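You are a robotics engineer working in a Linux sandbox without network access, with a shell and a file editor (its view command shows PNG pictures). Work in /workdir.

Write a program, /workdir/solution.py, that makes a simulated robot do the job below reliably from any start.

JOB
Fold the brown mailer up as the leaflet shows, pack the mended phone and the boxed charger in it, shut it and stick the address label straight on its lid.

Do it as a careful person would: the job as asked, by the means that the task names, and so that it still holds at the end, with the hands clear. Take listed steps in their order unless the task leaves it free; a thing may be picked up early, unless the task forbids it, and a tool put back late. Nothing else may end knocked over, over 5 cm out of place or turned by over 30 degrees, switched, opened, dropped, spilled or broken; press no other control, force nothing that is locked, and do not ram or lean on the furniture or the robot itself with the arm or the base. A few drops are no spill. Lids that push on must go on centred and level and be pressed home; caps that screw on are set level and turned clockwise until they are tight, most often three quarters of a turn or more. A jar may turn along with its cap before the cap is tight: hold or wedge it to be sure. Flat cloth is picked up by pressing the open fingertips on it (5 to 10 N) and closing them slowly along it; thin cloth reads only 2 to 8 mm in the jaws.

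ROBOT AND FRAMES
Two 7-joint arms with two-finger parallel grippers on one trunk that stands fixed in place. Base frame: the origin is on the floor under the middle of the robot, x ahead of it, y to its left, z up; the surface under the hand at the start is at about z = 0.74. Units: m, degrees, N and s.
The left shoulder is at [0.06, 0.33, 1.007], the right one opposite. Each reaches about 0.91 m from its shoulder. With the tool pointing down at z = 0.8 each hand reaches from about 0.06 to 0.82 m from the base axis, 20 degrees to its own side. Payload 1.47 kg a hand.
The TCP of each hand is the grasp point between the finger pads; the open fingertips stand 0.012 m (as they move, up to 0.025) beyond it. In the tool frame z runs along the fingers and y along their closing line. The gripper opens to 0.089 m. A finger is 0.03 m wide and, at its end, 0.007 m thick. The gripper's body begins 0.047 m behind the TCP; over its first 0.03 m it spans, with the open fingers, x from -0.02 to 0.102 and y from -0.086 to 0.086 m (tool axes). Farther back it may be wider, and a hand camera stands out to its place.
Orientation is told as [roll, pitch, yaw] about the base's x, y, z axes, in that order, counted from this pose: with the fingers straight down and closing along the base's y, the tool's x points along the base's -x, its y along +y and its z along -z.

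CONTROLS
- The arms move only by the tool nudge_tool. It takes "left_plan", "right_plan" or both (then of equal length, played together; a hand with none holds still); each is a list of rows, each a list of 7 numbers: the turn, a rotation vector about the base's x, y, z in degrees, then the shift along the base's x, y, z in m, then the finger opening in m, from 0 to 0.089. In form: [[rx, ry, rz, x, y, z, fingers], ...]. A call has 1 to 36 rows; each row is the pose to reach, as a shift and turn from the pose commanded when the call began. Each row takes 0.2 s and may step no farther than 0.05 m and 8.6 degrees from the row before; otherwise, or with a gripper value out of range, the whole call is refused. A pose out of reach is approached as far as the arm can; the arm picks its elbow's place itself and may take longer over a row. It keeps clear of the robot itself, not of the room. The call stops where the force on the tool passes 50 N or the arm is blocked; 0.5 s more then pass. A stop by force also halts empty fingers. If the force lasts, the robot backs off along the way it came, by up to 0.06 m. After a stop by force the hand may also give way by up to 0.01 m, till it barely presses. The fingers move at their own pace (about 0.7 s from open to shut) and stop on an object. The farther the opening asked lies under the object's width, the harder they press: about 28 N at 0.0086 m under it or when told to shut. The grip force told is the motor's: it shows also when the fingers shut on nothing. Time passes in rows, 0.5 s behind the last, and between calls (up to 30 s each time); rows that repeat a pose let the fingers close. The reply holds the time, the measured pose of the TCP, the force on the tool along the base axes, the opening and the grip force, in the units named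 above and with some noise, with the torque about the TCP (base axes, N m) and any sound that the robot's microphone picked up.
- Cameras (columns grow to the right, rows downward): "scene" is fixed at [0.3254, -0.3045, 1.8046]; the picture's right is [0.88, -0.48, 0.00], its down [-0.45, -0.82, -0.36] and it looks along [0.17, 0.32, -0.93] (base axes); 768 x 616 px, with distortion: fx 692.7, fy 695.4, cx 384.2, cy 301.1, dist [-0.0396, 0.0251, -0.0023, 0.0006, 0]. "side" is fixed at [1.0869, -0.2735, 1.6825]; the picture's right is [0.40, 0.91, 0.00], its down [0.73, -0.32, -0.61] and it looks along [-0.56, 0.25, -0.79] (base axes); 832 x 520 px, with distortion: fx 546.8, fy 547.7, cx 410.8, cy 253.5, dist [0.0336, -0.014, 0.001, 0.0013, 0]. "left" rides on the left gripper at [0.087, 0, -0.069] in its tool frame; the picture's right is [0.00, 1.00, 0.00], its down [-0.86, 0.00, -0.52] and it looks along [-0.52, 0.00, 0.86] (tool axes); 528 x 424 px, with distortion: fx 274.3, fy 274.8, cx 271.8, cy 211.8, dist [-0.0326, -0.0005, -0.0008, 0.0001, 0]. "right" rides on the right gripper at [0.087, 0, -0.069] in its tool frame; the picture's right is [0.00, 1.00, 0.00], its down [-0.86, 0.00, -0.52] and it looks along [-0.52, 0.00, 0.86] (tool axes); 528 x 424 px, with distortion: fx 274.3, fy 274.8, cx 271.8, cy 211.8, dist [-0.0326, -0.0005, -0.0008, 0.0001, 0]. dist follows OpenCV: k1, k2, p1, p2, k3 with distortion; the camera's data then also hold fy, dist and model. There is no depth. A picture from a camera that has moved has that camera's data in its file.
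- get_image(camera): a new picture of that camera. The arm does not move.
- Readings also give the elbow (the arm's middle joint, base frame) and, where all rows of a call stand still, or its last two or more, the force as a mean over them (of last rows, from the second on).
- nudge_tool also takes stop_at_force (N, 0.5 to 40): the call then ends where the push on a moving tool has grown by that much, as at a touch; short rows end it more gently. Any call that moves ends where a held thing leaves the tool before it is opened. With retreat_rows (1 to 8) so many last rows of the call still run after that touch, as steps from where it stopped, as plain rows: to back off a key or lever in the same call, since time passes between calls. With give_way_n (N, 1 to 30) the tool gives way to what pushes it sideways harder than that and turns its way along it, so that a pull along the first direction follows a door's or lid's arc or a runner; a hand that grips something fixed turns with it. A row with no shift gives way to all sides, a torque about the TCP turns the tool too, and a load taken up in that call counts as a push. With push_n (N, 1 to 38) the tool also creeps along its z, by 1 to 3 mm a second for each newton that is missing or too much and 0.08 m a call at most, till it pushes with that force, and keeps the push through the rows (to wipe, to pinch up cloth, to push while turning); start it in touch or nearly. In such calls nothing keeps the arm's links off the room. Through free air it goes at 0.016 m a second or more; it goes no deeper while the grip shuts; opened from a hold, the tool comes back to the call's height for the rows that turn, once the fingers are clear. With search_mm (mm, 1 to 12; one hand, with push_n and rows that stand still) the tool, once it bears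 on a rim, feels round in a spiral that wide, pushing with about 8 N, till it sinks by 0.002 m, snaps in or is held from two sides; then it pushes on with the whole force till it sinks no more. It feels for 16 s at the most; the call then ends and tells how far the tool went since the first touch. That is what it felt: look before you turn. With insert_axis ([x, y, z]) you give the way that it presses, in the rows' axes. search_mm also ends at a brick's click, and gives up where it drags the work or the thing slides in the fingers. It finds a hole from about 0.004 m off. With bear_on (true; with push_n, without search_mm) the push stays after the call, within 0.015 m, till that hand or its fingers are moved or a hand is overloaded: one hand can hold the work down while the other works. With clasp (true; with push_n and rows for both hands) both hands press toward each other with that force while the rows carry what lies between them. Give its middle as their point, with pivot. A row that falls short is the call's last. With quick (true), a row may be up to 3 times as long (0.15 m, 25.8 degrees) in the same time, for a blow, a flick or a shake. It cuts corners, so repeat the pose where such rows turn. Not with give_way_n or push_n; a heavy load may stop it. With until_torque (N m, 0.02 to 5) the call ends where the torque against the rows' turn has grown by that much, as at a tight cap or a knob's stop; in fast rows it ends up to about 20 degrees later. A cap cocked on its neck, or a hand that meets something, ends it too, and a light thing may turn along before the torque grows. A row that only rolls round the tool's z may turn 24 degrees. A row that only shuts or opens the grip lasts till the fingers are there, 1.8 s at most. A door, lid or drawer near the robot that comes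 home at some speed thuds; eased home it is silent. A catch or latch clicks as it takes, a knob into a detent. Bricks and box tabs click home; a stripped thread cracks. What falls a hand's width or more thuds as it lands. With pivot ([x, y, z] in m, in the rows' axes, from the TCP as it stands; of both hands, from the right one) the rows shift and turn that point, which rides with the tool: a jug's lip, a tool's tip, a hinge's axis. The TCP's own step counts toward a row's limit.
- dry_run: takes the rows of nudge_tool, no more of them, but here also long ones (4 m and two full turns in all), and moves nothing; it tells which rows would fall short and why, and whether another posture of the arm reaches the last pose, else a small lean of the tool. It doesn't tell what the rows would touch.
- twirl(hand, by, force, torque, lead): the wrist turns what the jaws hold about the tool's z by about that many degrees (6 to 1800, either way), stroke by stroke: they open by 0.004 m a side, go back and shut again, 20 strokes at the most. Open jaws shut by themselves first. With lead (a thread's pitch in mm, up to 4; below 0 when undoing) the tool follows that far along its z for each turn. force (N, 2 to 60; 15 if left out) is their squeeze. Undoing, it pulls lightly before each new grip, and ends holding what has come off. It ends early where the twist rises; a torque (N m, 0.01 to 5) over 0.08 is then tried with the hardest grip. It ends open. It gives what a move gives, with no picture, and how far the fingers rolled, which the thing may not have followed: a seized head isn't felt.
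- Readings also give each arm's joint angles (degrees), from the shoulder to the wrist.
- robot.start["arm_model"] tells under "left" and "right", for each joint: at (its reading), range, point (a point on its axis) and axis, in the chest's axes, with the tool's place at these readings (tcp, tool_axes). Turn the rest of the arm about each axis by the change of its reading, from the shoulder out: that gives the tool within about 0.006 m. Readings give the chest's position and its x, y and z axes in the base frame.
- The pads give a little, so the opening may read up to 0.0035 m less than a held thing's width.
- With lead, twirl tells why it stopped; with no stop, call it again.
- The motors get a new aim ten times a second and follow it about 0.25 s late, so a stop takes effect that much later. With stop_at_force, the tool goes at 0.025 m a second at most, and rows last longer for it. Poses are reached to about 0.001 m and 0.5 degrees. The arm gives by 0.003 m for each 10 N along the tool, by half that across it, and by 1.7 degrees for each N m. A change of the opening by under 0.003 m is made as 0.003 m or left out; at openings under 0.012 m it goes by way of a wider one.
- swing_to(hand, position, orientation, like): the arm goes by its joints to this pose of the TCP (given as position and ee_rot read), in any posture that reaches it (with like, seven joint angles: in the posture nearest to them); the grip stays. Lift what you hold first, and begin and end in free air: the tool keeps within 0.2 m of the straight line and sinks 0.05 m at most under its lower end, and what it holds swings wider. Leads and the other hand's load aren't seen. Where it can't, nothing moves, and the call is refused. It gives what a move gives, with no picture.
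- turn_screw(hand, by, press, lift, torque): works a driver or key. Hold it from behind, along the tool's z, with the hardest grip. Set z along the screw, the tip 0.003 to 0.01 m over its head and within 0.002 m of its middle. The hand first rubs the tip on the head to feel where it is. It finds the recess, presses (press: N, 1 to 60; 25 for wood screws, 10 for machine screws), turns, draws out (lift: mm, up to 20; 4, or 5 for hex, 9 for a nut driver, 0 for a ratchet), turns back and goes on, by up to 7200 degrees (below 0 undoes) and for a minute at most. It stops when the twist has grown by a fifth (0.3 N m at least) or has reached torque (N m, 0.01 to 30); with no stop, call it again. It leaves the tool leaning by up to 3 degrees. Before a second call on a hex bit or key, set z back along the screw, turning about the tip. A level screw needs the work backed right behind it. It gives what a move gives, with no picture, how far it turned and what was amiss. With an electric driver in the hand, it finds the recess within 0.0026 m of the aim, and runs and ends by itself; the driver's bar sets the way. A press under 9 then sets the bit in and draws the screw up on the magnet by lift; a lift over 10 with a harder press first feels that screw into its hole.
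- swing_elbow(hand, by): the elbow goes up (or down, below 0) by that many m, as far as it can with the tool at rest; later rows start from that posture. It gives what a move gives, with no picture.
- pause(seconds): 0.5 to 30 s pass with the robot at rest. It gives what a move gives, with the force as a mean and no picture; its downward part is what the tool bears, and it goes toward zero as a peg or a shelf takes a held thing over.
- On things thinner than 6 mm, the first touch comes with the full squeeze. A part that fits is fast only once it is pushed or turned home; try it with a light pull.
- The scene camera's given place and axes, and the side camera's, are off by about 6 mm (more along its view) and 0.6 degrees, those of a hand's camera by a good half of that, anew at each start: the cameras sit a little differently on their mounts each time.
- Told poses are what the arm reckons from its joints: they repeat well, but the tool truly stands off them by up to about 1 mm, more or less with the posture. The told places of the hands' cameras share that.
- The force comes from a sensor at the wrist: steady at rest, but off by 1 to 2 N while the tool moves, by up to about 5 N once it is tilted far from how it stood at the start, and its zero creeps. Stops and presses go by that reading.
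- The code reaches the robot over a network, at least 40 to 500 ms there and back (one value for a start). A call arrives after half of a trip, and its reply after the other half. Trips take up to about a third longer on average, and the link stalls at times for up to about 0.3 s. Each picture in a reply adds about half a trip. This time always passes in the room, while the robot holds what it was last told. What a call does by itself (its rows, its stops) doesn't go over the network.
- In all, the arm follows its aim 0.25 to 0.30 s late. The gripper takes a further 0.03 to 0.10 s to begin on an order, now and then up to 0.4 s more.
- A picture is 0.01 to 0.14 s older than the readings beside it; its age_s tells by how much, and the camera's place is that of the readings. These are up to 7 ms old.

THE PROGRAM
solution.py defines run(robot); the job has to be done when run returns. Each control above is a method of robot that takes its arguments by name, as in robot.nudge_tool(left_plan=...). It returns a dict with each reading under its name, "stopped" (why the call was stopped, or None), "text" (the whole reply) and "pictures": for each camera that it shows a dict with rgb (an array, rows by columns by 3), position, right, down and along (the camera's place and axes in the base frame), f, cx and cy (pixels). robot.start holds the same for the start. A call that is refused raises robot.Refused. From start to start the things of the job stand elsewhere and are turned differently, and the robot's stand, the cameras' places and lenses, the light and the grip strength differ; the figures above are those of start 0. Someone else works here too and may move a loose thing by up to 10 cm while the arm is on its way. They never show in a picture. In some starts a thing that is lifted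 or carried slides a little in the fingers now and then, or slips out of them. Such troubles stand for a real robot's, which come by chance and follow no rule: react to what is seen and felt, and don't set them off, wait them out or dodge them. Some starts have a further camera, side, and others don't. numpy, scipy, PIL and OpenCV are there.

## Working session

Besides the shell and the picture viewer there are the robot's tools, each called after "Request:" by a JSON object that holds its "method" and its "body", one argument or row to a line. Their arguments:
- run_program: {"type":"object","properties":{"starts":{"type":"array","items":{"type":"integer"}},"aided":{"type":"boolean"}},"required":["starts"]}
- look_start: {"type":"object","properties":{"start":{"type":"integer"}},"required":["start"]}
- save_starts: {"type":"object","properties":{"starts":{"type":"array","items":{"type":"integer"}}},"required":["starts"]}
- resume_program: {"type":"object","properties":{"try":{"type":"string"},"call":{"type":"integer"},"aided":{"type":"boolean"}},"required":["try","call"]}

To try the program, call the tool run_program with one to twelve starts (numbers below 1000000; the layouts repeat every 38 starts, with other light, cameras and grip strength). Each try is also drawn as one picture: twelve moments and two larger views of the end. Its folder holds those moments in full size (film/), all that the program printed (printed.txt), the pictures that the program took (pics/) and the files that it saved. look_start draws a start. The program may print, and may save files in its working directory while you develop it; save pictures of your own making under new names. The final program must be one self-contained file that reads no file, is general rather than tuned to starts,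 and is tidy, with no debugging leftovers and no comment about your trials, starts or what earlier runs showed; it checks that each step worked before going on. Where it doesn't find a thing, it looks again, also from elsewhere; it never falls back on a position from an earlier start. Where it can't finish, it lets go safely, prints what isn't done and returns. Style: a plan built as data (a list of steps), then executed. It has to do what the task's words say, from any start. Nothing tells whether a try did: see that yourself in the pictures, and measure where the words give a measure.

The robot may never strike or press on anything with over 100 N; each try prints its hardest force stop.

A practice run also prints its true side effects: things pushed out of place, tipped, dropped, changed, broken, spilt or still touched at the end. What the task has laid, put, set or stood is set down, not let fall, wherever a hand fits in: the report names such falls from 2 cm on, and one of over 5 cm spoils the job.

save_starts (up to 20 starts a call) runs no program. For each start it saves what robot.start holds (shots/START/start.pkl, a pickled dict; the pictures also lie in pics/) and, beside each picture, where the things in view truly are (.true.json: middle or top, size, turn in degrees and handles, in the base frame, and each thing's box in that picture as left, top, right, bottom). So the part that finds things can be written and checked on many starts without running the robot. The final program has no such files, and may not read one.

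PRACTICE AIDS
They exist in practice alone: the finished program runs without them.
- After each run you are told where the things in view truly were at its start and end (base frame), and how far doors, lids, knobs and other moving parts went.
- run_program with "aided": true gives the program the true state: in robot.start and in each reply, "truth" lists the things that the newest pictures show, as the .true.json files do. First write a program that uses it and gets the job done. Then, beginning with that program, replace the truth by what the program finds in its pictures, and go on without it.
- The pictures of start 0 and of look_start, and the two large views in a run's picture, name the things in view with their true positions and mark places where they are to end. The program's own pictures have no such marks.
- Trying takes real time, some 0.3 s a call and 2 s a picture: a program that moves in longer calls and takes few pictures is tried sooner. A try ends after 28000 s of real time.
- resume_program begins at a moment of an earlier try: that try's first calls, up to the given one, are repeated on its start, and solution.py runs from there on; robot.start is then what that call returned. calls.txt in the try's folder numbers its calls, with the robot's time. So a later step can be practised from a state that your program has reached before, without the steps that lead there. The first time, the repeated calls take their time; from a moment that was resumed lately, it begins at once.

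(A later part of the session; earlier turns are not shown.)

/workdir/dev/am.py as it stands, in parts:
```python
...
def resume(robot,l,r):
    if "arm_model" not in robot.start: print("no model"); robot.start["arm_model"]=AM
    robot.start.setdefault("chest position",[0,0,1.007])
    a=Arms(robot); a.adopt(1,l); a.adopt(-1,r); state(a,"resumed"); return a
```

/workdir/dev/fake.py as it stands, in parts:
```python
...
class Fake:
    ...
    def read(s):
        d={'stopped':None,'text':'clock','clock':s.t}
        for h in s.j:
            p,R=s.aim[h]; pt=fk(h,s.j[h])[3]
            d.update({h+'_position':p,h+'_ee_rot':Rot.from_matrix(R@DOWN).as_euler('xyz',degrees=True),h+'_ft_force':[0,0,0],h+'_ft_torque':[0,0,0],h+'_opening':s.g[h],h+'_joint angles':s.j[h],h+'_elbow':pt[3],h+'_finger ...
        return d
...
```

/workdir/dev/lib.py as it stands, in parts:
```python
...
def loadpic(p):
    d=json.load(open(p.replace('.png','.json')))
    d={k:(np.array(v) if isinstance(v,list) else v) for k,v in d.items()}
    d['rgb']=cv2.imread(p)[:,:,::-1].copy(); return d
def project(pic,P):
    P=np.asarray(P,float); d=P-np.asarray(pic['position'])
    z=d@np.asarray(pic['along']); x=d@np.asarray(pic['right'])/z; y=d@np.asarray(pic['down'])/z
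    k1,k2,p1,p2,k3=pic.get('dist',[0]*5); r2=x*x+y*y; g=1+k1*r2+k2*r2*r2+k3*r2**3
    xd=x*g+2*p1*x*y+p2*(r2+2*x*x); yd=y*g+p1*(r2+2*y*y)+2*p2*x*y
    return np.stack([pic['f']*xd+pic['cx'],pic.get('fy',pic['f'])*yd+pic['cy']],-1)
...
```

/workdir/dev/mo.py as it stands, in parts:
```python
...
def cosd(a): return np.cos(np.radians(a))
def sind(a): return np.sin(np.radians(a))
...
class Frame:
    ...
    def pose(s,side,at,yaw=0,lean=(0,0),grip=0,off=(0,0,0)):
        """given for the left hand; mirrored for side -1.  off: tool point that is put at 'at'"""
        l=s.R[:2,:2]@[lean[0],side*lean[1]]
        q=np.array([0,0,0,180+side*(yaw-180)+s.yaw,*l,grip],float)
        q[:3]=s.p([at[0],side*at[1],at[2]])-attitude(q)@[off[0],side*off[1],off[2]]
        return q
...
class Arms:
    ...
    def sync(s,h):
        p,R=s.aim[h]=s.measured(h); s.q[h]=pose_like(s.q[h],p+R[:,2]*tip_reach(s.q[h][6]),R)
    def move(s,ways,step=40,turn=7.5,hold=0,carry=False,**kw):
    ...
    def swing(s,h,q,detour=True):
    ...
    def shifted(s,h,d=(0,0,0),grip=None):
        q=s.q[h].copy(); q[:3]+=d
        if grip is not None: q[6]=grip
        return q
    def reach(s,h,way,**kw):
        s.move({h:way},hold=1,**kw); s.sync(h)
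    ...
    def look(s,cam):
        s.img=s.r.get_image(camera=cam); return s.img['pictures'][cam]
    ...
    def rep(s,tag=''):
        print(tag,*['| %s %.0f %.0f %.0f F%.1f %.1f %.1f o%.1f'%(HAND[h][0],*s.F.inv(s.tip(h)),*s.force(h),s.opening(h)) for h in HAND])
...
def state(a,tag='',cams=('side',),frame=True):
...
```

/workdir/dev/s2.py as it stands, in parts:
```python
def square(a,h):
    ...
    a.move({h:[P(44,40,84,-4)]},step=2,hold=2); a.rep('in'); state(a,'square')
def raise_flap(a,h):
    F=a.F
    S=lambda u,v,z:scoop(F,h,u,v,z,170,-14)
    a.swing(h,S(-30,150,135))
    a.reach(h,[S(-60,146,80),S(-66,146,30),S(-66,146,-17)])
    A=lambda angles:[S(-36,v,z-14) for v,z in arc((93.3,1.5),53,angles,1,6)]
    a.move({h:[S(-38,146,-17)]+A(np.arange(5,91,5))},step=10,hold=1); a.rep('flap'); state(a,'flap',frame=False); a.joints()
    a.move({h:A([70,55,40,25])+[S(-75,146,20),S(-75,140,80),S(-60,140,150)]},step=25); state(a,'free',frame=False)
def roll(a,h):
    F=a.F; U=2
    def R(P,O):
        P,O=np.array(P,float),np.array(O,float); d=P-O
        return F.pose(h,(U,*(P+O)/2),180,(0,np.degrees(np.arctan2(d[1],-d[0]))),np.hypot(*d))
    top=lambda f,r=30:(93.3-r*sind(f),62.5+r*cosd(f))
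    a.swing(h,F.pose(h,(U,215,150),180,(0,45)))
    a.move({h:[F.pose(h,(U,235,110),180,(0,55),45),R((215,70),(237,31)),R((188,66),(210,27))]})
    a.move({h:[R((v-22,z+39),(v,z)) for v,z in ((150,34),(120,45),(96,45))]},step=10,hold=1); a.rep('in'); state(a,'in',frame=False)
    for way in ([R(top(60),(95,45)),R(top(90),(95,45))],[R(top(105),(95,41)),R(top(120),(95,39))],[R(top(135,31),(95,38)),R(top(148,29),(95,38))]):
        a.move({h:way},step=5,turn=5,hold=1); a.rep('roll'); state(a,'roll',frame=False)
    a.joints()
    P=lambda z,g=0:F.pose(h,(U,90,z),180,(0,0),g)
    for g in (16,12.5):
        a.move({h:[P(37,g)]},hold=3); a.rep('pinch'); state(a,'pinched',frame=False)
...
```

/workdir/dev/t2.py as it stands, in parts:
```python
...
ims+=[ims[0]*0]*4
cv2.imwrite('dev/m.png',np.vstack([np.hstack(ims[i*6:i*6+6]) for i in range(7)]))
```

Request:
{"method": "resume_program", "body": {
  "try": "044_start5",
  "call": 73,
  "aided": true
}}

```text
start 5: the program ran to its end; ended at 274 s after 82 calls; force stops 0; side effects: none; picture: runs/046_start5/film.png
truly, at the start (base frame, m): brown mailer middle [0.543, 0.072, 0.741], turned -89.0 degrees; mended phone middle [0.687, -0.282, 0.754], turned 139.0 degrees; brown mailer inside top [0.547, 0.072, 0.743], turned -89.0 degrees; boxed charger middle [0.764, -0.194, 0.756], turned 139.0 degrees; address label middle [0.672, 0.381, 0.815], turned -55.0 degrees; brown mailer left front ear middle [0.461, 0.183, 0.741], turned to -0.0 degrees (shut 90.0, open 0.0); brown mailer front wall middle [0.461, 0.071, 0.741], turned to 0.0 degrees (shut 90.0, open 0.0); brown mailer left outer wall middle [0.541, 0.196, 0.741], turned to -0.0 degrees (shut 90.0, open 0.0); brown mailer left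 wall top middle [0.541, 0.229, 0.741], turned to -0.0 degrees (shut 90.0, open 0.0); brown mailer left inner wall middle [0.54, 0.262, 0.741], turned to -0.0 degrees (shut 90.0, open 0.0); brown mailer left back ear middle [0.622, 0.185, 0.741], turned to 0.0 degrees (shut 90.0, open 0.0); brown mailer right front ear middle [0.463, -0.042, 0.741], turned to -0.0 degrees (shut 90.0, open 0.0); brown mailer back wall middle [0.625, 0.073, 0.741], turned to -0.0 degrees (shut 90.0, open 0.0); brown mailer right outer wall middle [0.544, -0.052, 0.741], turned to -0.0 degrees (shut 90.0, open 0.0); brown mailer right wall top middle [0.544, -0.086, 0.741], turned to -0.0 degrees (shut 90.0, open 0.0); brown mailer left lid wing middle [0.704, 0.178, 0.741], turned to 0.0 degrees (shut 90.0, open 0.0)
truly, at the end (base frame, m): brown mailer middle [0.465, 0.152, 0.741], turned -92.0 degrees; mended phone middle [0.687, -0.282, 0.754], turned 139.0 degrees; brown mailer inside top [0.469, 0.152, 0.743], turned -92.0 degrees; boxed charger middle [0.764, -0.194, 0.756], turned 139.0 degrees; address label middle [0.672, 0.381, 0.815], turned -55.0 degrees; brown mailer right front ear middle [0.425, 0.061, 0.775], turned to 83.5 degrees (shut 90.0, open 0.0); brown mailer right back ear middle [0.497, 0.056, 0.774], turned to 77.4 degrees (shut 90.0, open 0.0); brown mailer right inner wall middle [0.459, -0.027, 0.788], turned to -0.1 degrees (shut 90.0, open 0.0); brown mailer right outer wall middle [0.461, 0.032, 0.756], turned to 28.5 degrees (shut 90.0, open 0.0); brown mailer right wall top middle [0.46, 0.002, 0.772], turned to -0.2 degrees (shut 90.0, open 0.0); brown mailer front wall middle [0.406, 0.154, 0.771], turned to 76.7 degrees (shut 90.0, open 0.0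); brown mailer right lid wing middle [0.535, 0.045, 0.85], turned to 1.1 degrees (shut 90.0, open 0.0); brown mailer back wall middle [0.522, 0.15, 0.772], turned to 78.6 degrees (shut 90.0, open 0.0); brown mailer lid middle [0.539, 0.149, 0.85], turned to -1.2 degrees (shut 90.0, open 0.0); brown mailer left front ear middle [0.432, 0.245, 0.775], turned to 84.4 degrees (shut 90.0, open 0.0); brown mailer tuck flap middle [0.556, 0.149, 0.925], turned to -0.0 degrees (shut 90.0, open 0.0)
truly, parts that move: brown mailer left front ear turns from 90 (shut) to 0 (open) degrees: -0 at the start, -1.1 to 163.5 on the way, 84.4 at the end; brown mailer front wall turns from 90 (shut) to 0 (open) degrees: 0 at the start, 0 to 90.4 on the way, 76.7 at the end; brown mailer left outer wall turns from 90 (shut) to 0 (open) degrees: -0 at the start, -0 to 81.5 on the way, 30.8 at the end; brown mailer left wall top turns from 90 (shut) to 0 (open) degrees: -0 at the start, -0 to 0.2 on the way, 0.2 at the end; brown mailer left inner wall turns from 90 (shut) to 0 (open) degrees: -0 at the start, -0 to -0 on the way, -0 at the end; brown mailer left back ear turns from 90 (shut) to 0 (open) degrees: 0 at the start, -10.6 to 149.7 on the way, 77.8 at the end; brown mailer right front ear turns from 90 (shut) to 0 (open) degrees: -0 at the start, -1.1 to 162 on the way, 83.5 at the end; brown mailer back wall turns from 90 (shut) to 0 (open) degrees: -0 at the start, -0 to 85.1 on the way, 78.6 at the end
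.46, -0.007, 0.741] -90.0 0 F=66 B=71 lfe=78 rfe=84 lbe=78 rbe=-11 lo=36
ear | l -4 58 3 F-0.7 -0.7 13.2 o44.8 | r 31 -63 19 F-0.4 -0.6 0.5 o0.0
## ear [0.46, -0.007, 0.741] -90.0 0 F=67 B=71 lfe=78 rfe=95 lbe=78 rbe=150 lo=36
## free [0.46, -0.007, 0.741] -90.0 0 F=67 B=71 lfe=78 lbe=78 rbe=78 lo=36
  swing r 5.2s [ 39 -16   2 158 -79  39  97] off3 err1.2 zmin67 lidzone 0 elb0.35 
flap | l -3 63 3 F1.8 4.7 15.1 o44.8 | r -47 -109 30 F-2.8 -10.4 1.4 o0.0
## flap [0.462, 0.0, 0.742] -90.0 1 F=68 B=71 lfe=78 rfe=85 lbe=78 rbe=85 lo=36 ro=80
   J [  28   22    6  126   -6   32 -133] [ 40   8   9 150 -92  44 122]
## free [0.462, 0.0, 0.741] -89.0 0 F=68 B=71 lfe=78 rfe=84 lbe=78 lo=36
  swing l 6.0s [ 14 -10   5 128   1  62 108] off5 err0.3 zmin180 lidzone 0 elb0.33 
## over [0.46, -0.001, 0.741] -89.0 0 F=68 lfe=78 rfe=84 rbe=78 ro=38
touch | l 0 94 58 F0.3 0.6 9.3 o91.4 | r -74 -150 140 F-0.1 -0.2 0.2 o0.0
## touch [0.46, -0.001, 0.742] -89.0 0 F=78 B=76 lid=-2 lfe=80 rfe=84 lbe=79 lo=36
closed | l -2 93 51 F-0.3 1.2 7.2 o51.1 | r -74 -150 140 F0.1 -0.1 0.2 o0.0
## closed [0.46, -0.001, 0.741] -89.0 0 F=88 B=83 lid=-3 lfe=83 lbe=79 lo=34
closed | l -2 92 50 F-0.3 2.1 6.9 o38.5 | r -74 -149 140 F0.0 -0.1 0.1 o0.0
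## closed [0.46, -0.001, 0.741] -89.0 0 F=90 B=84 lid=-3 lfe=85 lbe=81 lo=31
in | l -1 84 49 F-0.4 3.0 9.1 o38.8 | r -74 -149 140 F0.1 -0.2 0.2 o0.0
## square [0.459, -0.002, 0.741] -90.0 0 F=90 B=84 lid=-3 lfe=96 lbe=88 lo=31
  swing r 3.5s [  0  -1  -7 136  51  64 -39] off7 err0.2 zmin89 lidzone 0 elb0.37 
in | l -5 86 44 F-0.4 0.3 0.4 o40.3 | r 2 -86 65 F0.5 -0.4 -0.2 o44.4
## in [0.46, 0.106, 0.743] -90.0 1 F=77 B=80 lfe=85 rfe=84 lbe=78 rbe=78 ro=45
roll | l -5 86 44 F-0.3 0.3 0.8 o40.3 | r 2 -79 54 F0.0 -0.1 0.0 o35.7
## roll [0.463, 0.141, 0.741] -91.0 0 F=77 B=79 lfe=84 rfe=84 lbe=78 rbe=77 ro=33
roll | l -5 86 44 F-0.5 0.4 0.5 o40.3 | r 2 -81 43 F0.1 -0.2 0.1 o28.0
## roll [0.465, 0.152, 0.741] -92.0 0 F=77 B=79 lfe=84 rfe=84 rbe=77 ro=28
roll | l -5 86 44 F-0.3 0.3 0.7 o40.3 | r 2 -87 38 F0.1 -0.5 0.3 o17.1
## roll [0.465, 0.152, 0.741] -92.0 0 F=77 B=79 lfe=84 rfe=84 rbe=77 ro=28
   J [ 24  14   8 129  -3  37 125] [ 37  15  -6 128   2  37  29]
pinch | l -5 86 44 F-0.3 0.4 0.6 o40.3 | r 2 -90 37 F-0.1 -0.4 0.2 o17.1
## pinched [0.465, 0.152, 0.741] -92.0 0 F=77 B=79 lfe=84 rfe=84 rbe=77 ro=28
pinch | l -5 86 44 F-0.3 0.4 0.5 o40.3 | r 2 -90 37 F0.0 -0.3 0.1 o11.9
## pinched [0.465, 0.152, 0.741] -92.0 0 F=77 B=79 lfe=84 rfe=84 rbe=77 ro=28
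```

```bash
cd /workdir; cut -c1-150 runs/046*/printed.txt | head -48
```

```text
## resumed [0.458, -0.019, 0.741] -91.0 0 F=76 B=74 lbe=-11 rbe=-11
  swing l 3.7s [  -8    1    1  138   61   69 -126] off1 err0.6 zmin132 lidzone 0 elb0.34 
ear | l -39 65 19 F2.1 0.3 0.0 o0.0 | r 4 -71 2 F-1.9 -0.2 14.6 o44.8
## ear [0.459, -0.02, 0.741] -91.0 0 F=67 B=74 lfe=163 lbe=-11 rbe=-11
## free [0.459, -0.02, 0.741] -91.0 0 F=67 B=74 lfe=85 lbe=-11 rbe=-11
ear | l 31 63 19 F-0.1 0.4 -0.2 o0.0 | r 4 -71 2 F-1.9 -0.2 14.4 o44.8
## ear [0.459, -0.02, 0.741] -91.0 0 F=69 B=72 lfe=96 lbe=150 rbe=-11
## free [0.459, -0.02, 0.741] -91.0 0 F=69 B=71 lbe=78 rbe=-11
  swing l 6.0s [ 44 -13   1 155 -77  41  98] off1 err0.9 zmin66 lidzone 0 elb0.34 
flap | l -46 108 31 F-2.7 10.6 2.2 o0.0 | r 6 -75 3 F0.8 -4.1 14.7 o44.8
## flap [0.461, -0.026, 0.743] -91.0 1 F=69 B=71 lfe=86 lbe=86 rbe=-11 lo=82
   J [ 45  10   7 146 -88  44 119] [  19   20   11  130   -8   30 -150]
## free [0.462, -0.026, 0.741] -92.0 0 F=69 B=71 lfe=85 rbe=-11
  swing l 5.6s [  23   -9   -2  127    0   62 -155] off2 err0.3 zmin139 lidzone 0 elb0.36 
## hold? [0.46, -0.026, 0.741] -92.0 0 lfe=85 rbe=-11 lo=39
hold | l 1 34 3 F-5.9 3.0 20.2 o45.1 | r -14 -193 180 F-0.3 -0.3 -0.1 o0.0
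## held [0.461, -0.027, 0.741] -92.0 0 F=69 B=71 lfe=85 lbe=78 rbe=-11 lo=38
## eased [0.461, -0.027, 0.741] -92.0 0 F=69 B=71 lfe=85 lbe=78 rbe=-11 lo=38
## slid [0.461, -0.015, 0.741] -92.0 0 F=69 B=71 lfe=84 lbe=78 lo=36
## slid [0.46, -0.007, 0.741] -90.0 0 F=69 B=71 lfe=79 lbe=78 lo=36
## held [0.46, -0.007, 0.741] -90.0 0 F=69 B=71 lfe=79 lbe=78 lo=36
  swing r 1.9s [   1    1  -12  138   59   70 -127] off12 err0.4 zmin139 lidzone 0 elb0.34 
ear | l -4 58 3 F-0.7 -0.6 13.4 o44.8 | r -39 -65 19 F1.6 -0.3 0.8 o0.0
## ear [0.46, -0.007, 0.741] -90.0 0 F=66 B=71 lfe=78 rfe=162 lbe=78 rbe=-11 lo=36
## free [0.46, -0.007, 0.741] -90.0 0 F=66 B=71 lfe=78 rfe=84 lbe=78 rbe=-11 lo=36
ear | l -4 58 3 F-0.7 -0.7 13.2 o44.8 | r 31 -63 19 F-0.4 -0.6 0.5 o0.0
## ear [0.46, -0.007, 0.741] -90.0 0 F=67 B=71 lfe=78 rfe=95 lbe=78 rbe=150 lo=36
## free [0.46, -0.007, 0.741] -90.0 0 F=67 B=71 lfe=78 lbe=78 rbe=78 lo=36
  swing r 5.2s [ 39 -16   2 158 -79  39  97] off3 err1.2 zmin67 lidzone 0 elb0.35 
flap | l -3 63 3 F1.8 4.7 15.1 o44.8 | r -47 -109 30 F-2.8 -10.4 1.4 o0.0
## flap [0.462, 0.0, 0.742] -90.0 1 F=68 B=71 lfe=78 rfe=85 lbe=78 rbe=85 lo=36 ro=80
   J [  28   22    6  126   -6   32 -133] [ 40   8   9 150 -92  44 122]
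## free [0.462, 0.0, 0.741] -89.0 0 F=68 B=71 lfe=78 rfe=84 lbe=78 lo=36
  swing l 6.0s [ 14 -10   5 128   1  62 108] off5 err0.3 zmin180 lidzone 0 elb0.33 
## over [0.46, -0.001, 0.741] -89.0 0 F=68 lfe=78 rfe=84 rbe=78 ro=38
touch | l 0 94 58 F0.3 0.6 9.3 o91.4 | r -74 -150 140 F-0.1 -0.2 0.2 o0.0
## touch [0.46, -0.001, 0.742] -89.0 0 F=78 B=76 lid=-2 lfe=80 rfe=84 lbe=79 lo=36
closed | l -2 93 51 F-0.3 1.2 7.2 o51.1 | r -74 -150 140 F0.1 -0.1 0.2 o0.0
## closed [0.46, -0.001, 0.741] -89.0 0 F=88 B=83 lid=-3 lfe=83 lbe=79 lo=34
closed | l -2 92 50 F-0.3 2.1 6.9 o38.5 | r -74 -149 140 F0.0 -0.1 0.1 o0.0
## closed [0.46, -0.001, 0.741] -89.0 0 F=90 B=84 lid=-3 lfe=85 lbe=81 lo=31
in | l -1 84 49 F-0.4 3.0 9.1 o38.8 | r -74 -149 140 F0.1 -0.2 0.2 o0.0
## square [0.459, -0.002, 0.741] -90.0 0 F=90 B=84 lid=-3 lfe=96 lbe=88 lo=31
  swing r 3.5s [  0  -1  -7 136  51  64 -39] off7 err0.2 zmin89 lidzone 0 elb0.37 
in | l -5 86 44 F-0.4 0.3 0.4 o40.3 | r 2 -86 65 F0.5 -0.4 -0.2 o44.4
## in [0.46, 0.106, 0.743] -90.0 1 F=77 B=80 lfe=85 rfe=84 lbe=78 rbe=78 ro=45
roll | l -5 86 44 F-0.3 0.3 0.8 o40.3 | r 2 -79 54 F0.0 -0.1 0.0 o35.7
## roll [0.463, 0.141, 0.741] -91.0 0 F=77 B=79 lfe=84 rfe=84 lbe=78 rbe=77 ro=33
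```

```bash
cd /workdir; ls runs/046_start5/pics | tr '\n' ' '; python3 - <<'E'
import sys,cv2,glob,numpy as np
sys.path.insert(0,'dev')
from lib import *
fs=sorted(glob.glob('runs/046_start5/pics/*side.png')); ims=[]
for f in fs[-11:-5]:
    p=loadpic(f); im=p['rgb'][:,:,::-1]; c=project(p,[0.46,0.03,0.8]).astype(int); x,y=c[0]-90,c[1]-80
    im=cv2.resize(im[y:y+140,x:x+180],(630,490),interpolation=cv2.INTER_CUBIC); cv2.putText(im,f.split('/')[-1],(5,20),0,0.6,(0,255,255),2); ims.append(im)
cv2.imwrite('dev/m.png',np.vstack([np.hstack(ims[:3]),np.hstack(ims[3:])]))
E
```

```text
094_side.json 094_side.png 095_side.json 095_side.png 100_side.json 100_side.png 102_side.json 102_side.png 106_side.json 106_side.png 108_side.json 108_side.png 114_side.json 114_side.png 117_side.json 117_side.png 122_side.json 122_side.png 126_side.json 126_side.png 128_side.json 128_side.png 132_side.json 132_side.png 134_side.json 134_side.png 136_side.json 136_side.png 141_side.json 141_side.png 143_side.json 143_side.png 146_side.json 146_side.png 149_side.json 149_side.png 155_side.json 155_side.png 157_side.json 157_side.png 163_side.json 163_side.png 166_side.json 166_side.png 168_side.json 168_side.png 170_side.json 170_side.png 172_side.json 172_side.png 177_side.json 177_side.png 179_side.json 179_side.png 181_side.json 181_side.png 183_side.json 183_side.png 185_side.json 185_side.png 187_side.json 187_side.png 
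```

View /workdir/dev/m.png

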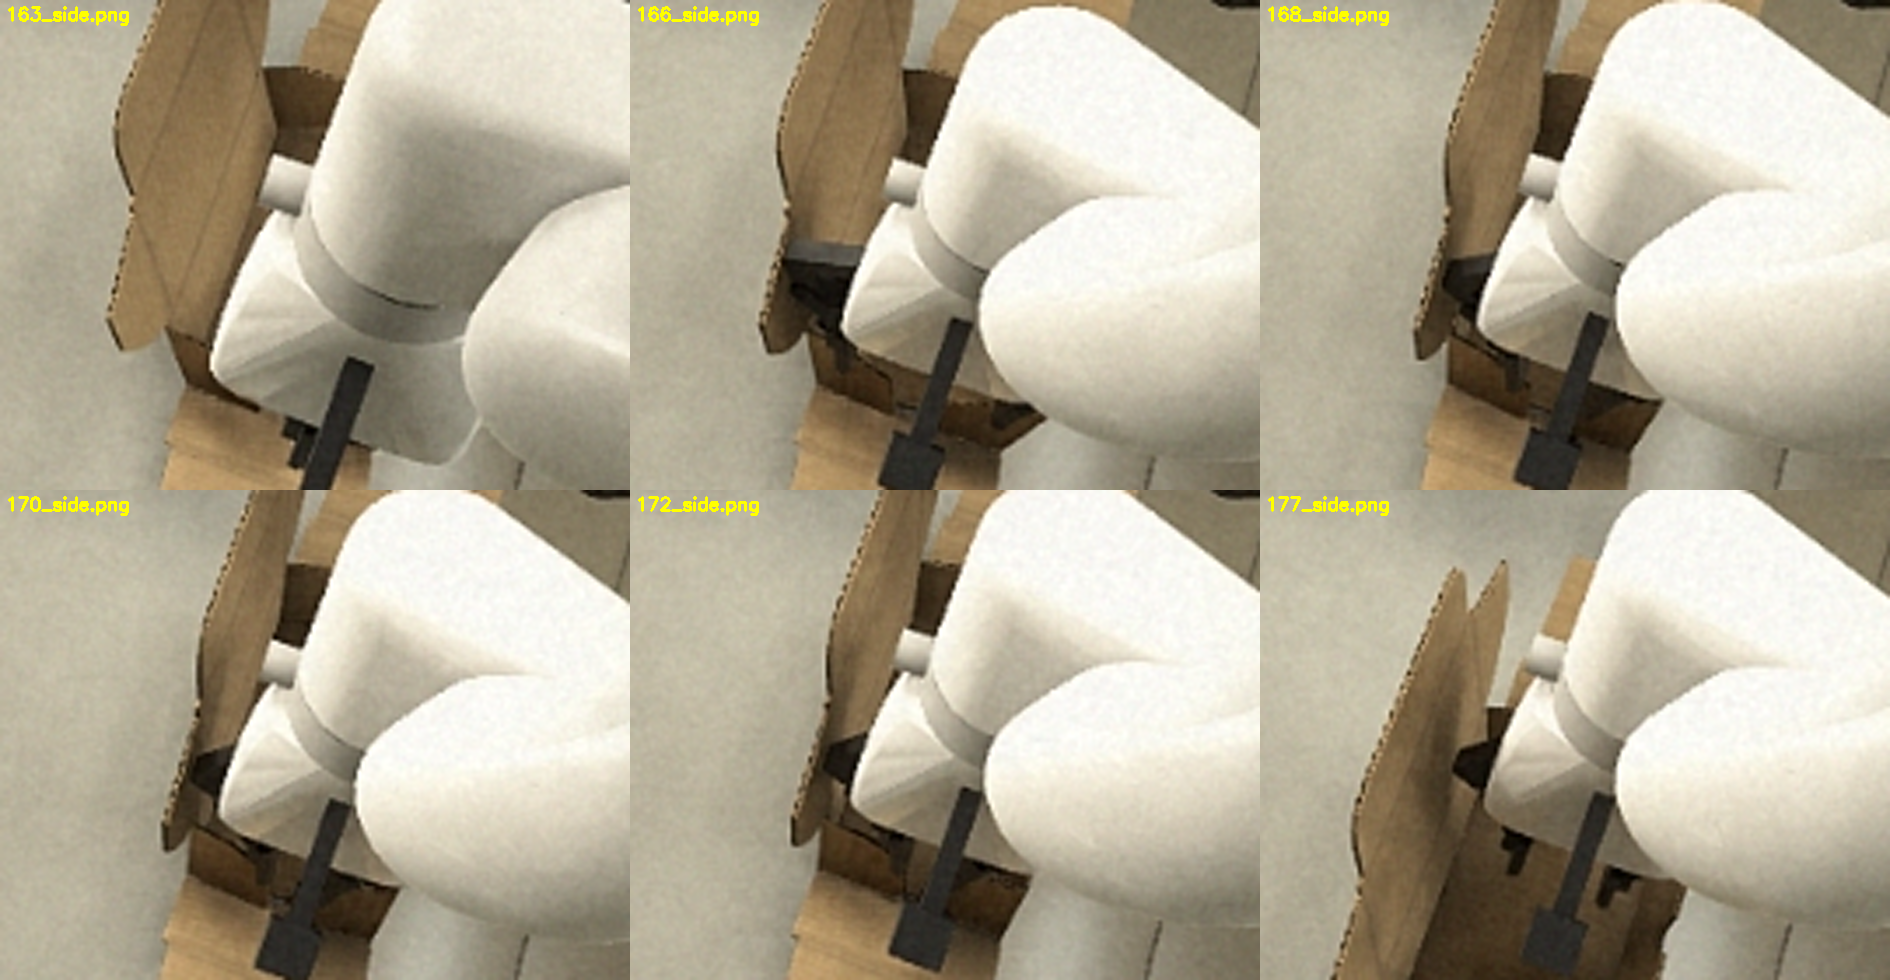

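```bash
cd /workdir; grep -n "" runs/046_start5/calls.txt | tail -32 | head -14; python3 - <<'E'
s=open('dev/s2.py').read()
s='''def square(a,h,swing=True):
    F=a.F
    P=lambda z,g,v=96,u=0:F.pose(h,(u,v,z),270,grip=g)
    if swing: a.swing(h,F.pose(h,(-10,200,200),270)); F=state(a,'over')
    a.reach(h,[F.pose(h,(-25,100,150),270,grip=58),F.pose(h,(-10,97,85),270,grip=58),P(70,58)])
    a.move({h:[P(52,58,97,-3)]},step=5,hold=1); a.rep('touch'); state(a,'touch',frame=False)
    a.move({h:[P(46,46,97,-3),P(41,34,96,-4)]},step=2,hold=2); a.rep('closed'); state(a,'closed',frame=False)
    a.move({h:[P(36,22,95,-4),P(33,16,92,-5)]},step=2,hold=2); a.rep('closed'); state(a,'closed',frame=False)
    a.move({h:[P(30,16,82,-5)]},step=2,hold=2); a.rep('in'); state(a,'in',frame=False)
    a.sync(h); a.move({h:[a.shifted(h)]},hold=6,push_n=26,bear_on=True,insert_axis=[0,0,-1]); a.rep('bear'); state(a,'square')
'''+s[s.index('def raise_flap'):]
s=s.replace("F=a.F; U=2","F=a.F; U=6").replace("np.arange(5,91,5)","np.arange(5,81,5)")
open('dev/s2.py','w').write(s)
E
cat > dev/x.py <<'E'
def run(robot):
    a=resume(robot,270,170); edge=430
    square(a,1,False); roll(a,-1)
E
dev/mk
```

```text
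124:124 233.3 s nudge_tool
125:125 233.4 s get_image
126:126 236.4 s nudge_tool
127:127 236.4 s get_image
128:128 237.4 s nudge_tool
129:129 238.2 s nudge_tool
130:130 240.7 s nudge_tool
131:131 246.7 s swing_to
132:132 246.7 s get_image
133:133 248.7 s nudge_tool
134:134 250.3 s nudge_tool
135:135 250.3 s get_image
136:136 252.2 s nudge_tool
137:137 252.2 s get_image
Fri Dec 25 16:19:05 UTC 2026
```

Request:
{"method": "resume_program", "body": {
  "try": "046_start5",
  "call": 132,
  "aided": true
}}

```text
start 5: the program ran to its end; ended at 277 s after 26 calls; force stops 0; side effects: post box left back ear is still touched; post box right side is still touched; post box right inner is still touched; post box left front ear is still touched; post box lid is still touched; picture: runs/047_start5/film.png
truly, at the start (base frame, m): brown mailer middle [0.543, 0.072, 0.741], turned -89.0 degrees; mended phone middle [0.687, -0.282, 0.754], turned 139.0 degrees; brown mailer inside top [0.547, 0.072, 0.743], turned -89.0 degrees; boxed charger middle [0.764, -0.194, 0.756], turned 139.0 degrees; address label middle [0.672, 0.381, 0.815], turned -55.0 degrees; brown mailer left front ear middle [0.461, 0.183, 0.741], turned to -0.0 degrees (shut 90.0, open 0.0); brown mailer front wall middle [0.461, 0.071, 0.741], turned to 0.0 degrees (shut 90.0, open 0.0); brown mailer left outer wall middle [0.541, 0.196, 0.741], turned to -0.0 degrees (shut 90.0, open 0.0); brown mailer left wall top middle [0.541, 0.229, 0.741], turned to -0.0 degrees (shut 90.0, open 0.0); brown mailer left inner wall middle [0.54, 0.262, 0.741], turned to -0.0 degrees (shut 90.0, open 0.0); brown mailer left back ear middle [0.622, 0.185, 0.741], turned to 0.0 degrees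 (shut 90.0, open 0.0); brown mailer right front ear middle [0.463, -0.042, 0.741], turned to -0.0 degrees (shut 90.0, open 0.0); brown mailer back wall middle [0.625, 0.073, 0.741], turned to -0.0 degrees (shut 90.0, open 0.0); brown mailer right outer wall middle [0.544, -0.052, 0.741], turned to -0.0 degrees (shut 90.0, open 0.0); brown mailer right wall top middle [0.544, -0.086, 0.741], turned to -0.0 degrees (shut 90.0, open 0.0); brown mailer left lid wing middle [0.704, 0.178, 0.741], turned to 0.0 degrees (shut 90.0, open 0.0)
truly, at the end (base frame, m): brown mailer middle [0.46, -0.004, 0.741], turned -91.0 degrees; mended phone middle [0.687, -0.282, 0.754], turned 139.0 degrees; brown mailer inside top [0.464, -0.004, 0.743], turned -91.0 degrees; boxed charger middle [0.764, -0.194, 0.756], turned 139.0 degrees; address label middle [0.672, 0.381, 0.815], turned -55.0 degrees; brown mailer right inner wall middle [0.459, -0.093, 0.838], turned to -32.2 degrees (shut 90.0, open 0.0); brown mailer left front ear middle [0.433, 0.084, 0.77], turned to 97.9 degrees (shut 90.0, open 0.0); brown mailer left back ear middle [0.491, 0.085, 0.771], turned to 92.1 degrees (shut 90.0, open 0.0); brown mailer right outer wall middle [0.459, -0.097, 0.772], turned to 90.5 degrees (shut 90.0, open 0.0); brown mailer right back ear middle [0.489, -0.093, 0.771], turned to 91.7 degrees (shut 90.0, open 0.0); brown mailer right lid wing middle [0.516, -0.109, 0.852], turned to 1.1 degrees (shut 90.0, open 0.0); brown mailer left outer wall middle [0.462, 0.116, 0.756], turned to 29.2 degrees (shut 90.0, open 0.0); brown mailer left wall top middle [0.462, 0.146, 0.773], turned to 0.2 degrees (shut 90.0, open 0.0); brown mailer left lid wing middle [0.519, 0.1, 0.852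], turned to -1.5 degrees (shut 90.0, open 0.0); brown mailer left inner wall middle [0.463, 0.175, 0.789], turned to -0.0 degrees (shut 90.0, open 0.0); brown mailer front wall middle [0.409, -0.003, 0.772], turned to 91.4 degrees (shut 90.0, open 0.0)
truly, parts that move: brown mailer left front ear turns from 90 (shut) to 0 (open) degrees: -0 at the start, -1.1 to 163.5 on the way, 97.9 at the end; brown mailer front wall turns from 90 (shut) to 0 (open) degrees: 0 at the start, 0 to 91.4 on the way, 91.4 at the end; brown mailer left outer wall turns from 90 (shut) to 0 (open) degrees: -0 at the start, -0 to 81.5 on the way, 29.2 at the end; brown mailer left wall top turns from 90 (shut) to 0 (open) degrees: -0 at the start, -0 to 0.2 on the way, 0.2 at the end; brown mailer left inner wall turns from 90 (shut) to 0 (open) degrees: -0 at the start, -0 to -0 on the way, -0 at the end; brown mailer left back ear turns from 90 (shut) to 0 (open) degrees: 0 at the start, -10.6 to 149.7 on the way, 92.1 at the end; brown mailer right front ear turns from 90 (shut) to 0 (open) degrees: -0 at the start, -1.1 to 162 on the way, 91.9 at the end; brown mailer back wall turns from 90 (shut) to 0 (open) degrees: -0 at the start, -0 to 87.8 on the way, 87.8 at the end
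## resumed [0.46, -0.001, 0.741] -89.0 0 F=68 lfe=78 rfe=84 rbe=78 ro=38
touch | l -1 96 57 F-0.1 0.7 6.4 o58.8 | r -74 -149 140 F-0.2 -0.3 0.2 o0.0
## touch [0.46, -0.001, 0.741] -89.0 0 F=76 B=76 lfe=79 rfe=84 lbe=78 lo=36
closed | l -1 95 49 F-1.1 1.2 11.7 o36.0 | r -74 -149 140 F-0.1 -0.2 0.2 o0.0
## closed [0.46, -0.001, 0.741] -89.0 0 F=89 B=86 lid=-5 lfe=81 rfe=84 lbe=80 lo=29
closed | l -2 91 42 F-1.3 2.6 15.4 o16.8 | r -74 -149 140 F-0.2 -0.3 0.1 o0.0
## closed [0.46, -0.001, 0.741] -89.0 0 F=91 B=88 lfe=87 rfe=84 lbe=84 lo=29
in | l 0 82 42 F-2.4 6.0 19.7 o17.1 | r -74 -149 140 F-0.3 -0.3 0.1 o0.0
## in [0.459, -0.003, 0.741] -91.0 0 F=91 B=88 lfe=97 rfe=84 lbe=91 lo=29
bear | l 0 81 41 F-4.9 7.4 25.8 o17.1 | r -74 -149 140 F-0.2 -0.3 0.2 o0.0
## square [0.459, -0.004, 0.741] -91.0 0 F=91 B=88 lid=-2 lfe=97 rfe=85 lbe=92 lo=29
  swing r 3.5s [  0  -1  -7 136  51  64 -38] off7 err1.0 zmin89 lidzone 0 elb0.37 
in | l -1 84 42 F-3.0 5.7 24.7 o17.1 | r 7 -87 67 F-1.8 -5.6 4.7 o44.8
## in [0.459, -0.004, 0.741] -91.0 0 lfe=98 rfe=90 lbe=92 rbe=90 lo=29 ro=90 rt=-15 ri=-47
roll | l -1 84 42 F-2.0 5.4 25.7 o17.1 | r 8 -82 64 F-7.4 -9.5 20.5 o37.4
## roll [0.46, -0.004, 0.741] -91.0 0 lfe=98 rfe=90 lbe=92 rbe=90 lo=29 ro=90 rt=8 ri=-34
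roll | l -1 84 42 F-1.5 5.5 25.3 o17.1 | r 9 -81 62 F-11.9 -8.1 33.4 o28.0
## roll [0.46, -0.004, 0.741] -91.0 0 lfe=98 rfe=91 lbe=92 rbe=91 lo=29 ro=90 rt=15 ri=-28
roll | l -1 84 42 F-1.2 5.3 25.0 o17.1 | r 9 -85 58 F-11.6 -9.4 36.7 o18.9
## roll [0.46, -0.004, 0.741] -91.0 0 lfe=98 rfe=92 lbe=92 rbe=92 lo=29 ro=90 rt=30 ri=-28
   J [ 24  14   8 129  -3  36 126] [ 38  13  -7 128   1  39  31]
pinch | l -1 84 42 F-1.1 5.4 24.8 o17.1 | r 10 -86 58 F-10.9 -6.3 37.7 o17.1
## pinched [0.46, -0.004, 0.741] -91.0 0 lfe=98 rfe=92 lbe=92 rbe=92 lo=29 ro=90 rt=30 ri=-29
pinch | l -1 84 42 F-1.0 5.2 24.9 o17.1 | r 10 -87 58 F-11.3 -8.5 38.2 o14.0
## pinched [0.46, -0.004, 0.741] -91.0 0 lfe=98 rfe=92 lbe=92 rbe=92 lo=29 ro=90 rt=31 ri=-32
```

```bash
cd /workdir; tail -18 runs/047_start5/calls.txt; python3 - <<'E'
s=open('dev/s2.py').read()
old=s[s.index("    a.swing(h,F.pose(h,(U,215,150),180,(0,45)))"):s.index("    for way in ([R(top(60)")]
new='''    L=lambda v,z,lean,g:F.pose(h,(U,v+g/2*cosd(lean),z-g/2*sind(lean)),180,(0,lean),g)
    a.swing(h,L(215,150,40,0))
    a.move({h:[L(235,100,40,0),L(228,32,40,0)]})
    a.move({h:[L(*p) for p in ((208,35,40,0),(196,56,42,0),(174,82,48,10),(152,99,54,25),(128,106,60,45))]},step=15,hold=1); a.rep('arc'); state(a,'arc',frame=False)
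    a.move({h:[L(104,96,60,45),L(78,86,60,45)]},step=10,hold=1); a.rep('in'); state(a,'in',frame=False)
'''
s=s.replace(old,new)
open('dev/s2.py','w').write(s)
E
cat > dev/x.py <<'E'
def run(robot):
    a=resume(robot,270,170); edge=430
    roll(a,-1)
E
dev/mk
```

```text
141 257.0 s nudge_tool
142 257.0 s get_image
143 259.0 s nudge_tool
144 259.1 s get_image
145 262.5 s swing_to
146 264.2 s nudge_tool
147 267.8 s nudge_tool
148 267.8 s get_image
149 270.2 s nudge_tool
150 270.3 s get_image
151 272.2 s nudge_tool
152 272.3 s get_image
153 274.1 s nudge_tool
154 274.1 s get_image
155 275.5 s nudge_tool
156 275.6 s get_image
157 277.2 s nudge_tool
158 277.2 s get_image
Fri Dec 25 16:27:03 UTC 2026
```

Request:
{"method": "resume_program", "body": {
  "try": "047_start5",
  "call": 144,
  "aided": true
}}

```text
start 5: the program ran to its end; ended at 279 s after 19 calls; force stops 0; side effects: post box left back ear is still touched; post box right side is still touched; post box right inner is still touched; post box left front ear is still touched; post box lid is still touched; post box left dust is still touched; picture: runs/048_start5/film.png
truly, at the start (base frame, m): brown mailer middle [0.543, 0.072, 0.741], turned -89.0 degrees; mended phone middle [0.687, -0.282, 0.754], turned 139.0 degrees; brown mailer inside top [0.547, 0.072, 0.743], turned -89.0 degrees; boxed charger middle [0.764, -0.194, 0.756], turned 139.0 degrees; address label middle [0.672, 0.381, 0.815], turned -55.0 degrees; brown mailer left front ear middle [0.461, 0.183, 0.741], turned to -0.0 degrees (shut 90.0, open 0.0); brown mailer front wall middle [0.461, 0.071, 0.741], turned to 0.0 degrees (shut 90.0, open 0.0); brown mailer left outer wall middle [0.541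, 0.196, 0.741], turned to -0.0 degrees (shut 90.0, open 0.0); brown mailer left wall top middle [0.541, 0.229, 0.741], turned to -0.0 degrees (shut 90.0, open 0.0); brown mailer left inner wall middle [0.54, 0.262, 0.741], turned to -0.0 degrees (shut 90.0, open 0.0); brown mailer left back ear middle [0.622, 0.185, 0.741], turned to 0.0 degrees (shut 90.0, open 0.0); brown mailer right front ear middle [0.463, -0.042, 0.741], turned to -0.0 degrees (shut 90.0, open 0.0); brown mailer back wall middle [0.625, 0.073, 0.741], turned to -0.0 degrees (shut 90.0, open 0.0); brown mailer right outer wall middle [0.544, -0.052, 0.741], turned to -0.0 degrees (shut 90.0, open 0.0); brown mailer right wall top middle [0.544, -0.086, 0.741], turned to -0.0 degrees (shut 90.0, open 0.0); brown mailer left lid wing middle [0.704, 0.178, 0.741], turned to 0.0 degrees (shut 90.0, open 0.0)
truly, at the end (base frame, m): brown mailer middle [0.459, -0.004, 0.741], turned -91.0 degrees; mended phone middle [0.687, -0.282, 0.754], turned 139.0 degrees; boxed charger middle [0.764, -0.194, 0.756], turned 139.0 degrees; address label middle [0.672, 0.381, 0.815], turned -55.0 degrees; brown mailer right wall top middle [0.457, -0.095, 0.804], turned to 72.8 degrees (shut 90.0, open 0.0); brown mailer right inner wall middle [0.457, -0.087, 0.775], turned to 99.0 degrees (shut 90.0, open 0.0); brown mailer right outer wall middle [0.457, -0.098, 0.772], turned to 89.3 degrees (shut 90.0, open 0.0); brown mailer right back ear middle [0.487, -0.095, 0.771], turned to 89.4 degrees (shut 90.0, open 0.0); brown mailer left front ear middle [0.433, 0.083, 0.77], turned to 98.2 degrees (shut 90.0, open 0.0); brown mailer left back ear middle [0.491, 0.084, 0.771], turned to 92.1 degrees (shut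 90.0, open 0.0); brown mailer left outer wall middle [0.462, 0.116, 0.756], turned to 29.2 degrees (shut 90.0, open 0.0); brown mailer right lid wing middle [0.514, -0.11, 0.852], turned to 1.1 degrees (shut 90.0, open 0.0); brown mailer left wall top middle [0.463, 0.145, 0.773], turned to 0.2 degrees (shut 90.0, open 0.0); brown mailer left lid wing middle [0.52, 0.098, 0.852], turned to -1.5 degrees (shut 90.0, open 0.0); brown mailer left inner wall middle [0.464, 0.174, 0.789], turned to -0.0 degrees (shut 90.0, open 0.0); brown mailer front wall middle [0.408, -0.003, 0.772], turned to 91.4 degrees (shut 90.0, open 0.0)
truly, parts that move: brown mailer left front ear turns from 90 (shut) to 0 (open) degrees: -0 at the start, -0 to 98.2 on the way, 98.2 at the end; brown mailer front wall turns from 90 (shut) to 0 (open) degrees: 0 at the start, 0 to 91.4 on the way, 91.4 at the end; brown mailer left outer wall turns from 90 (shut) to 0 (open) degrees: -0 at the start, -0 to 35.6 on the way, 29.2 at the end; brown mailer left wall top turns from 90 (shut) to 0 (open) degrees: -0 at the start, -0 to 0.2 on the way, 0.2 at the end; brown mailer left inner wall turns from 90 (shut) to 0 (open) degrees: -0 at the start, -0 to -0 on the way, -0 at the end; brown mailer left back ear turns from 90 (shut) to 0 (open) degrees: 0 at the start, 0 to 92.2 on the way, 92.1 at the end; brown mailer right front ear turns from 90 (shut) to 0 (open) degrees: -0 at the start, -0 to 90 on the way, 89.4 at the end; brown mailer back wall turns from 90 (shut) to 0 (open) degrees: -0 at the start, -0 to 87.8 on the way, 87.7 at the end
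## resumed [0.459, -0.004, 0.741] -91.0 0 F=91 B=88 lid=-2 lfe=97 rfe=85 lbe=92 lo=29
  swing r 3.4s [  1  -3  -6 137  47  60 -33] off6 err0.7 zmin95 lidzone 0 elb0.37 
arc | l -1 84 41 F-2.9 5.7 26.3 o17.1 | r 7 -139 87 F0.0 -0.8 -0.1 o44.4
## arc [0.459, -0.004, 0.741] -91.0 0 lfe=98 lbe=92 rbe=87 lo=29 ro=70 rt=5 ri=5
in | l -1 83 41 F-2.7 5.8 26.3 o17.1 | r 7 -90 67 F0.9 -3.3 1.4 o44.8
## in [0.459, -0.004, 0.741] -91.0 0 lfe=98 rfe=90 lbe=92 rbe=90 lo=29 ro=90 rt=23 ri=12
roll | l -1 83 41 F-2.4 5.2 26.0 o17.1 | r 7 -79 56 F-0.7 -2.4 3.9 o36.4
## roll [0.459, -0.004, 0.741] -91.0 0 lfe=98 rfe=90 lbe=92 rbe=90 lo=29 ro=90 rt=70 ri=23
roll | l -1 83 41 F-1.9 5.1 25.0 o17.1 | r 7 -81 46 F0.1 -1.4 4.8 o29.0
## roll [0.459, -0.004, 0.741] -91.0 0 lfe=98 rfe=90 lbe=92 rbe=90 lo=29 ro=90 rt=71 ri=56
roll | l -1 83 41 F-2.2 5.0 25.8 o17.1 | r 7 -87 40 F-0.3 -1.9 4.1 o17.8
## roll [0.459, -0.004, 0.741] -91.0 0 lfe=98 rfe=90 lbe=92 rbe=90 lo=29 ro=90 rt=71 ri=89
   J [ 24  14   8 129  -3  36 126] [ 32  15  -2 128   0  37  32]
pinch | l -1 83 41 F-2.5 5.0 25.9 o17.1 | r 6 -89 37 F1.5 2.4 0.1 o16.4
## pinched [0.459, -0.004, 0.741] -91.0 0 lfe=98 rfe=89 lbe=92 rbe=89 lo=29 ro=89 rt=73 ri=94
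pinch | l -1 83 41 F-1.7 4.6 25.4 o17.1 | r 5 -90 37 F-1.6 1.5 0.1 o13.3
## pinched [0.459, -0.004, 0.741] -91.0 0 lfe=98 rfe=89 lbe=92 rbe=89 lo=29 ro=89 rt=73 ri=99
```

```bash
cd /workdir; tail -3 runs/048_start5/calls.txt; cat > dev/x.py <<'E'
def run(robot):
    a=resume(robot,270,180); h=-1; F=a.F
    a.q[h][6]=12.5
    P=lambda z,g=0,v=90,lean=0:F.pose(h,(5,v,z),180,(0,lean),g)
    a.look('right')
    for z,g in ((37,9.5),(33,9.5),(33,6),(28,6),(24,6)):
        a.move({h:[P(z,g)]},step=2,hold=4); a.rep('pinch %d %d'%(z,g)); state(a,'pinched',frame=False)
    a.look('right')
    a.move({h:[P(33,6)]},step=5,hold=1);a.move({h:[P(33,40)]},hold=4); a.rep('open'); state(a,'open',frame=False); a.look('right')
E
dev/mk
```

```text
161 277.6 s get_image
162 279.3 s nudge_tool
163 279.3 s get_image
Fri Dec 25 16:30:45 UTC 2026
```

Request:
{"method": "resume_program", "body": {
  "try": "048_start5",
  "call": 163,
  "aided": true
}}

```text
start 5: the program ran to its end; ended at 292 s after 17 calls; force stops 0; side effects: post box left back ear is still touched; post box right inner is still touched; post box left front ear is still touched; post box lid is still touched; post box left dust is still touched; picture: runs/049_start5/film.png
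truly, at the start (base frame, m): brown mailer middle [0.543, 0.072, 0.741], turned -89.0 degrees; mended phone middle [0.687, -0.282, 0.754], turned 139.0 degrees; brown mailer inside top [0.547, 0.072, 0.743], turned -89.0 degrees; boxed charger middle [0.764, -0.194, 0.756], turned 139.0 degrees; address label middle [0.672, 0.381, 0.815], turned -55.0 degrees; brown mailer left front ear middle [0.461, 0.183, 0.741], turned to -0.0 degrees (shut 90.0, open 0.0); brown mailer front wall middle [0.461, 0.071, 0.741], turned to 0.0 degrees (shut 90.0, open 0.0); brown mailer left outer wall middle [0.541, 0.196, 0.741], turned to -0.0 degrees (shut 90.0, open 0.0); brown mailer left wall top middle [0.541, 0.229, 0.741], turned to -0.0 degrees (shut 90.0, open 0.0); brown mailer left inner wall middle [0.54, 0.262, 0.741], turned to -0.0 degrees (shut 90.0, open 0.0); brown mailer left back ear middle [0.622, 0.185, 0.741], turned to 0.0 degrees (shut 90.0, open 0.0); brown mailer right front ear middle [0.463, -0.042, 0.741], turned to -0.0 degrees (shut 90.0, open 0.0); brown mailer back wall middle [0.625, 0.073, 0.741], turned to -0.0 degrees (shut 90.0, open 0.0); brown mailer right outer wall middle [0.544, -0.052, 0.741], turned to -0.0 degrees (shut 90.0, open 0.0); brown mailer right wall top middle [0.544, -0.086, 0.741], turned to -0.0 degrees (shut 90.0, open 0.0); brown mailer left lid wing middle [0.704, 0.178, 0.741], turned to 0.0 degrees (shut 90.0, open 0.0)
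truly, at the end (base frame, m): brown mailer middle [0.458, -0.005, 0.741], turned -92.0 degrees; mended phone middle [0.687, -0.282, 0.754], turned 139.0 degrees; boxed charger middle [0.764, -0.194, 0.756], turned 139.0 degrees; address label middle [0.672, 0.381, 0.815], turned -55.0 degrees; brown mailer right wall top middle [0.454, -0.098, 0.804], turned to 58.8 degrees (shut 90.0, open 0.0); brown mailer right inner wall middle [0.455, -0.08, 0.781], turned to 92.9 degrees (shut 90.0, open 0.0); brown mailer right outer wall middle [0.454, -0.1, 0.772], turned to 87.6 degrees (shut 90.0, open 0.0); brown mailer right back ear middle [0.485, -0.097, 0.771], turned to 89.2 degrees (shut 90.0, open 0.0); brown mailer right front ear middle [0.426, -0.094, 0.77], turned to 89.3 degrees (shut 90.0, open 0.0); brown mailer left front ear middle [0.433, 0.082, 0.77], turned to 98.9 degrees (shut 90.0, open 0.0); brown mailer left back ear middle [0.492, 0.082, 0.771], turned to 92.4 degrees (shut 90.0, open 0.0); brown mailer left outer wall middle [0.463, 0.115, 0.756], turned to 29.2 degrees (shut 90.0, open 0.0); brown mailer left wall top middle [0.464, 0.144, 0.773], turned to 0.2 degrees (shut 90.0, open 0.0); brown mailer right lid wing middle [0.511, -0.112, 0.852], turned to 1.0 degrees (shut 90.0, open 0.0); brown mailer left lid wing middle [0.52, 0.097, 0.852], turned to -1.4 degrees (shut 90.0, open 0.0); brown mailer left inner wall middle [0.465, 0.173, 0.789], turned to -0.0 degrees (shut 90.0, open 0.0)
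truly, parts that move: brown mailer left front ear turns from 90 (shut) to 0 (open) degrees: -0 at the start, -0 to 98.9 on the way, 98.9 at the end; brown mailer front wall turns from 90 (shut) to 0 (open) degrees: 0 at the start, 0 to 91.3 on the way, 91.3 at the end; brown mailer left outer wall turns from 90 (shut) to 0 (open) degrees: -0 at the start, -0 to 29.2 on the way, 29.2 at the end; brown mailer left wall top turns from 90 (shut) to 0 (open) degrees: -0 at the start, -0 to 0.2 on the way, 0.2 at the end; brown mailer left inner wall turns from 90 (shut) to 0 (open) degrees: -0 at the start, -0 to -0 on the way, -0 at the end; brown mailer left back ear turns from 90 (shut) to 0 (open) degrees: 0 at the start, 0 to 92.4 on the way, 92.4 at the end; brown mailer right front ear turns from 90 (shut) to 0 (open) degrees: -0 at the start, -0 to 90 on the way, 89.3 at the end; brown mailer back wall turns from 90 (shut) to 0 (open) degrees: -0 at the start, -0 to 87.8 on the way, 87.7 at the end
## resumed [0.459, -0.004, 0.741] -91.0 0 lfe=98 rfe=89 lbe=92 rbe=89 lo=29 ro=89 rt=73 ri=99
pinch 37 9 | l -1 83 41 F-1.9 4.2 25.6 o17.1 | r 6 -89 37 F0.4 2.2 1.1 o12.3
## pinched [0.459, -0.005, 0.741] -91.0 0 lfe=98 rfe=89 lbe=92 rbe=89 lo=29 ro=90 rt=71 ri=103
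pinch 33 9 | l -1 83 41 F-1.6 4.1 25.1 o17.1 | r 6 -89 37 F-2.0 0.8 7.3 o11.9
## pinched [0.459, -0.005, 0.741] -91.0 0 lfe=98 rfe=90 lbe=92 rbe=89 lo=29 ro=90 rt=71 ri=103
pinch 33 6 | l -1 83 41 F-1.2 3.9 24.9 o17.1 | r 6 -90 37 F-1.2 -1.0 7.6 o9.1
## pinched [0.459, -0.005, 0.741] -92.0 0 lfe=98 rfe=90 lbe=92 rbe=90 lo=29 ro=90 rt=69 ri=111
pinch 28 6 | l -1 83 41 F-1.1 3.8 24.7 o17.1 | r 8 -90 34 F-2.5 -2.4 11.1 o9.1
## pinched [0.459, -0.005, 0.741] -92.0 0 lfe=98 rfe=90 lbe=92 rbe=90 lo=29 ro=90 rt=69 ri=111
pinch 24 6 | l -1 83 41 F-1.3 3.8 24.6 o17.1 | r 8 -90 30 F-1.0 -1.5 11.6 o9.1
## pinched [0.459, -0.005, 0.741] -92.0 0 lfe=98 rfe=90 lbe=92 rbe=90 lo=29 ro=90 rt=69 ri=111
open | l -1 82 41 F-1.2 2.5 24.4 o17.1 | r 6 -91 33 F0.9 0.7 1.1 o39.9
## open [0.458, -0.005, 0.741] -92.0 0 lfe=99 rfe=89 lbe=92 rbe=89 lo=29 ro=88 rt=59 ri=93
```

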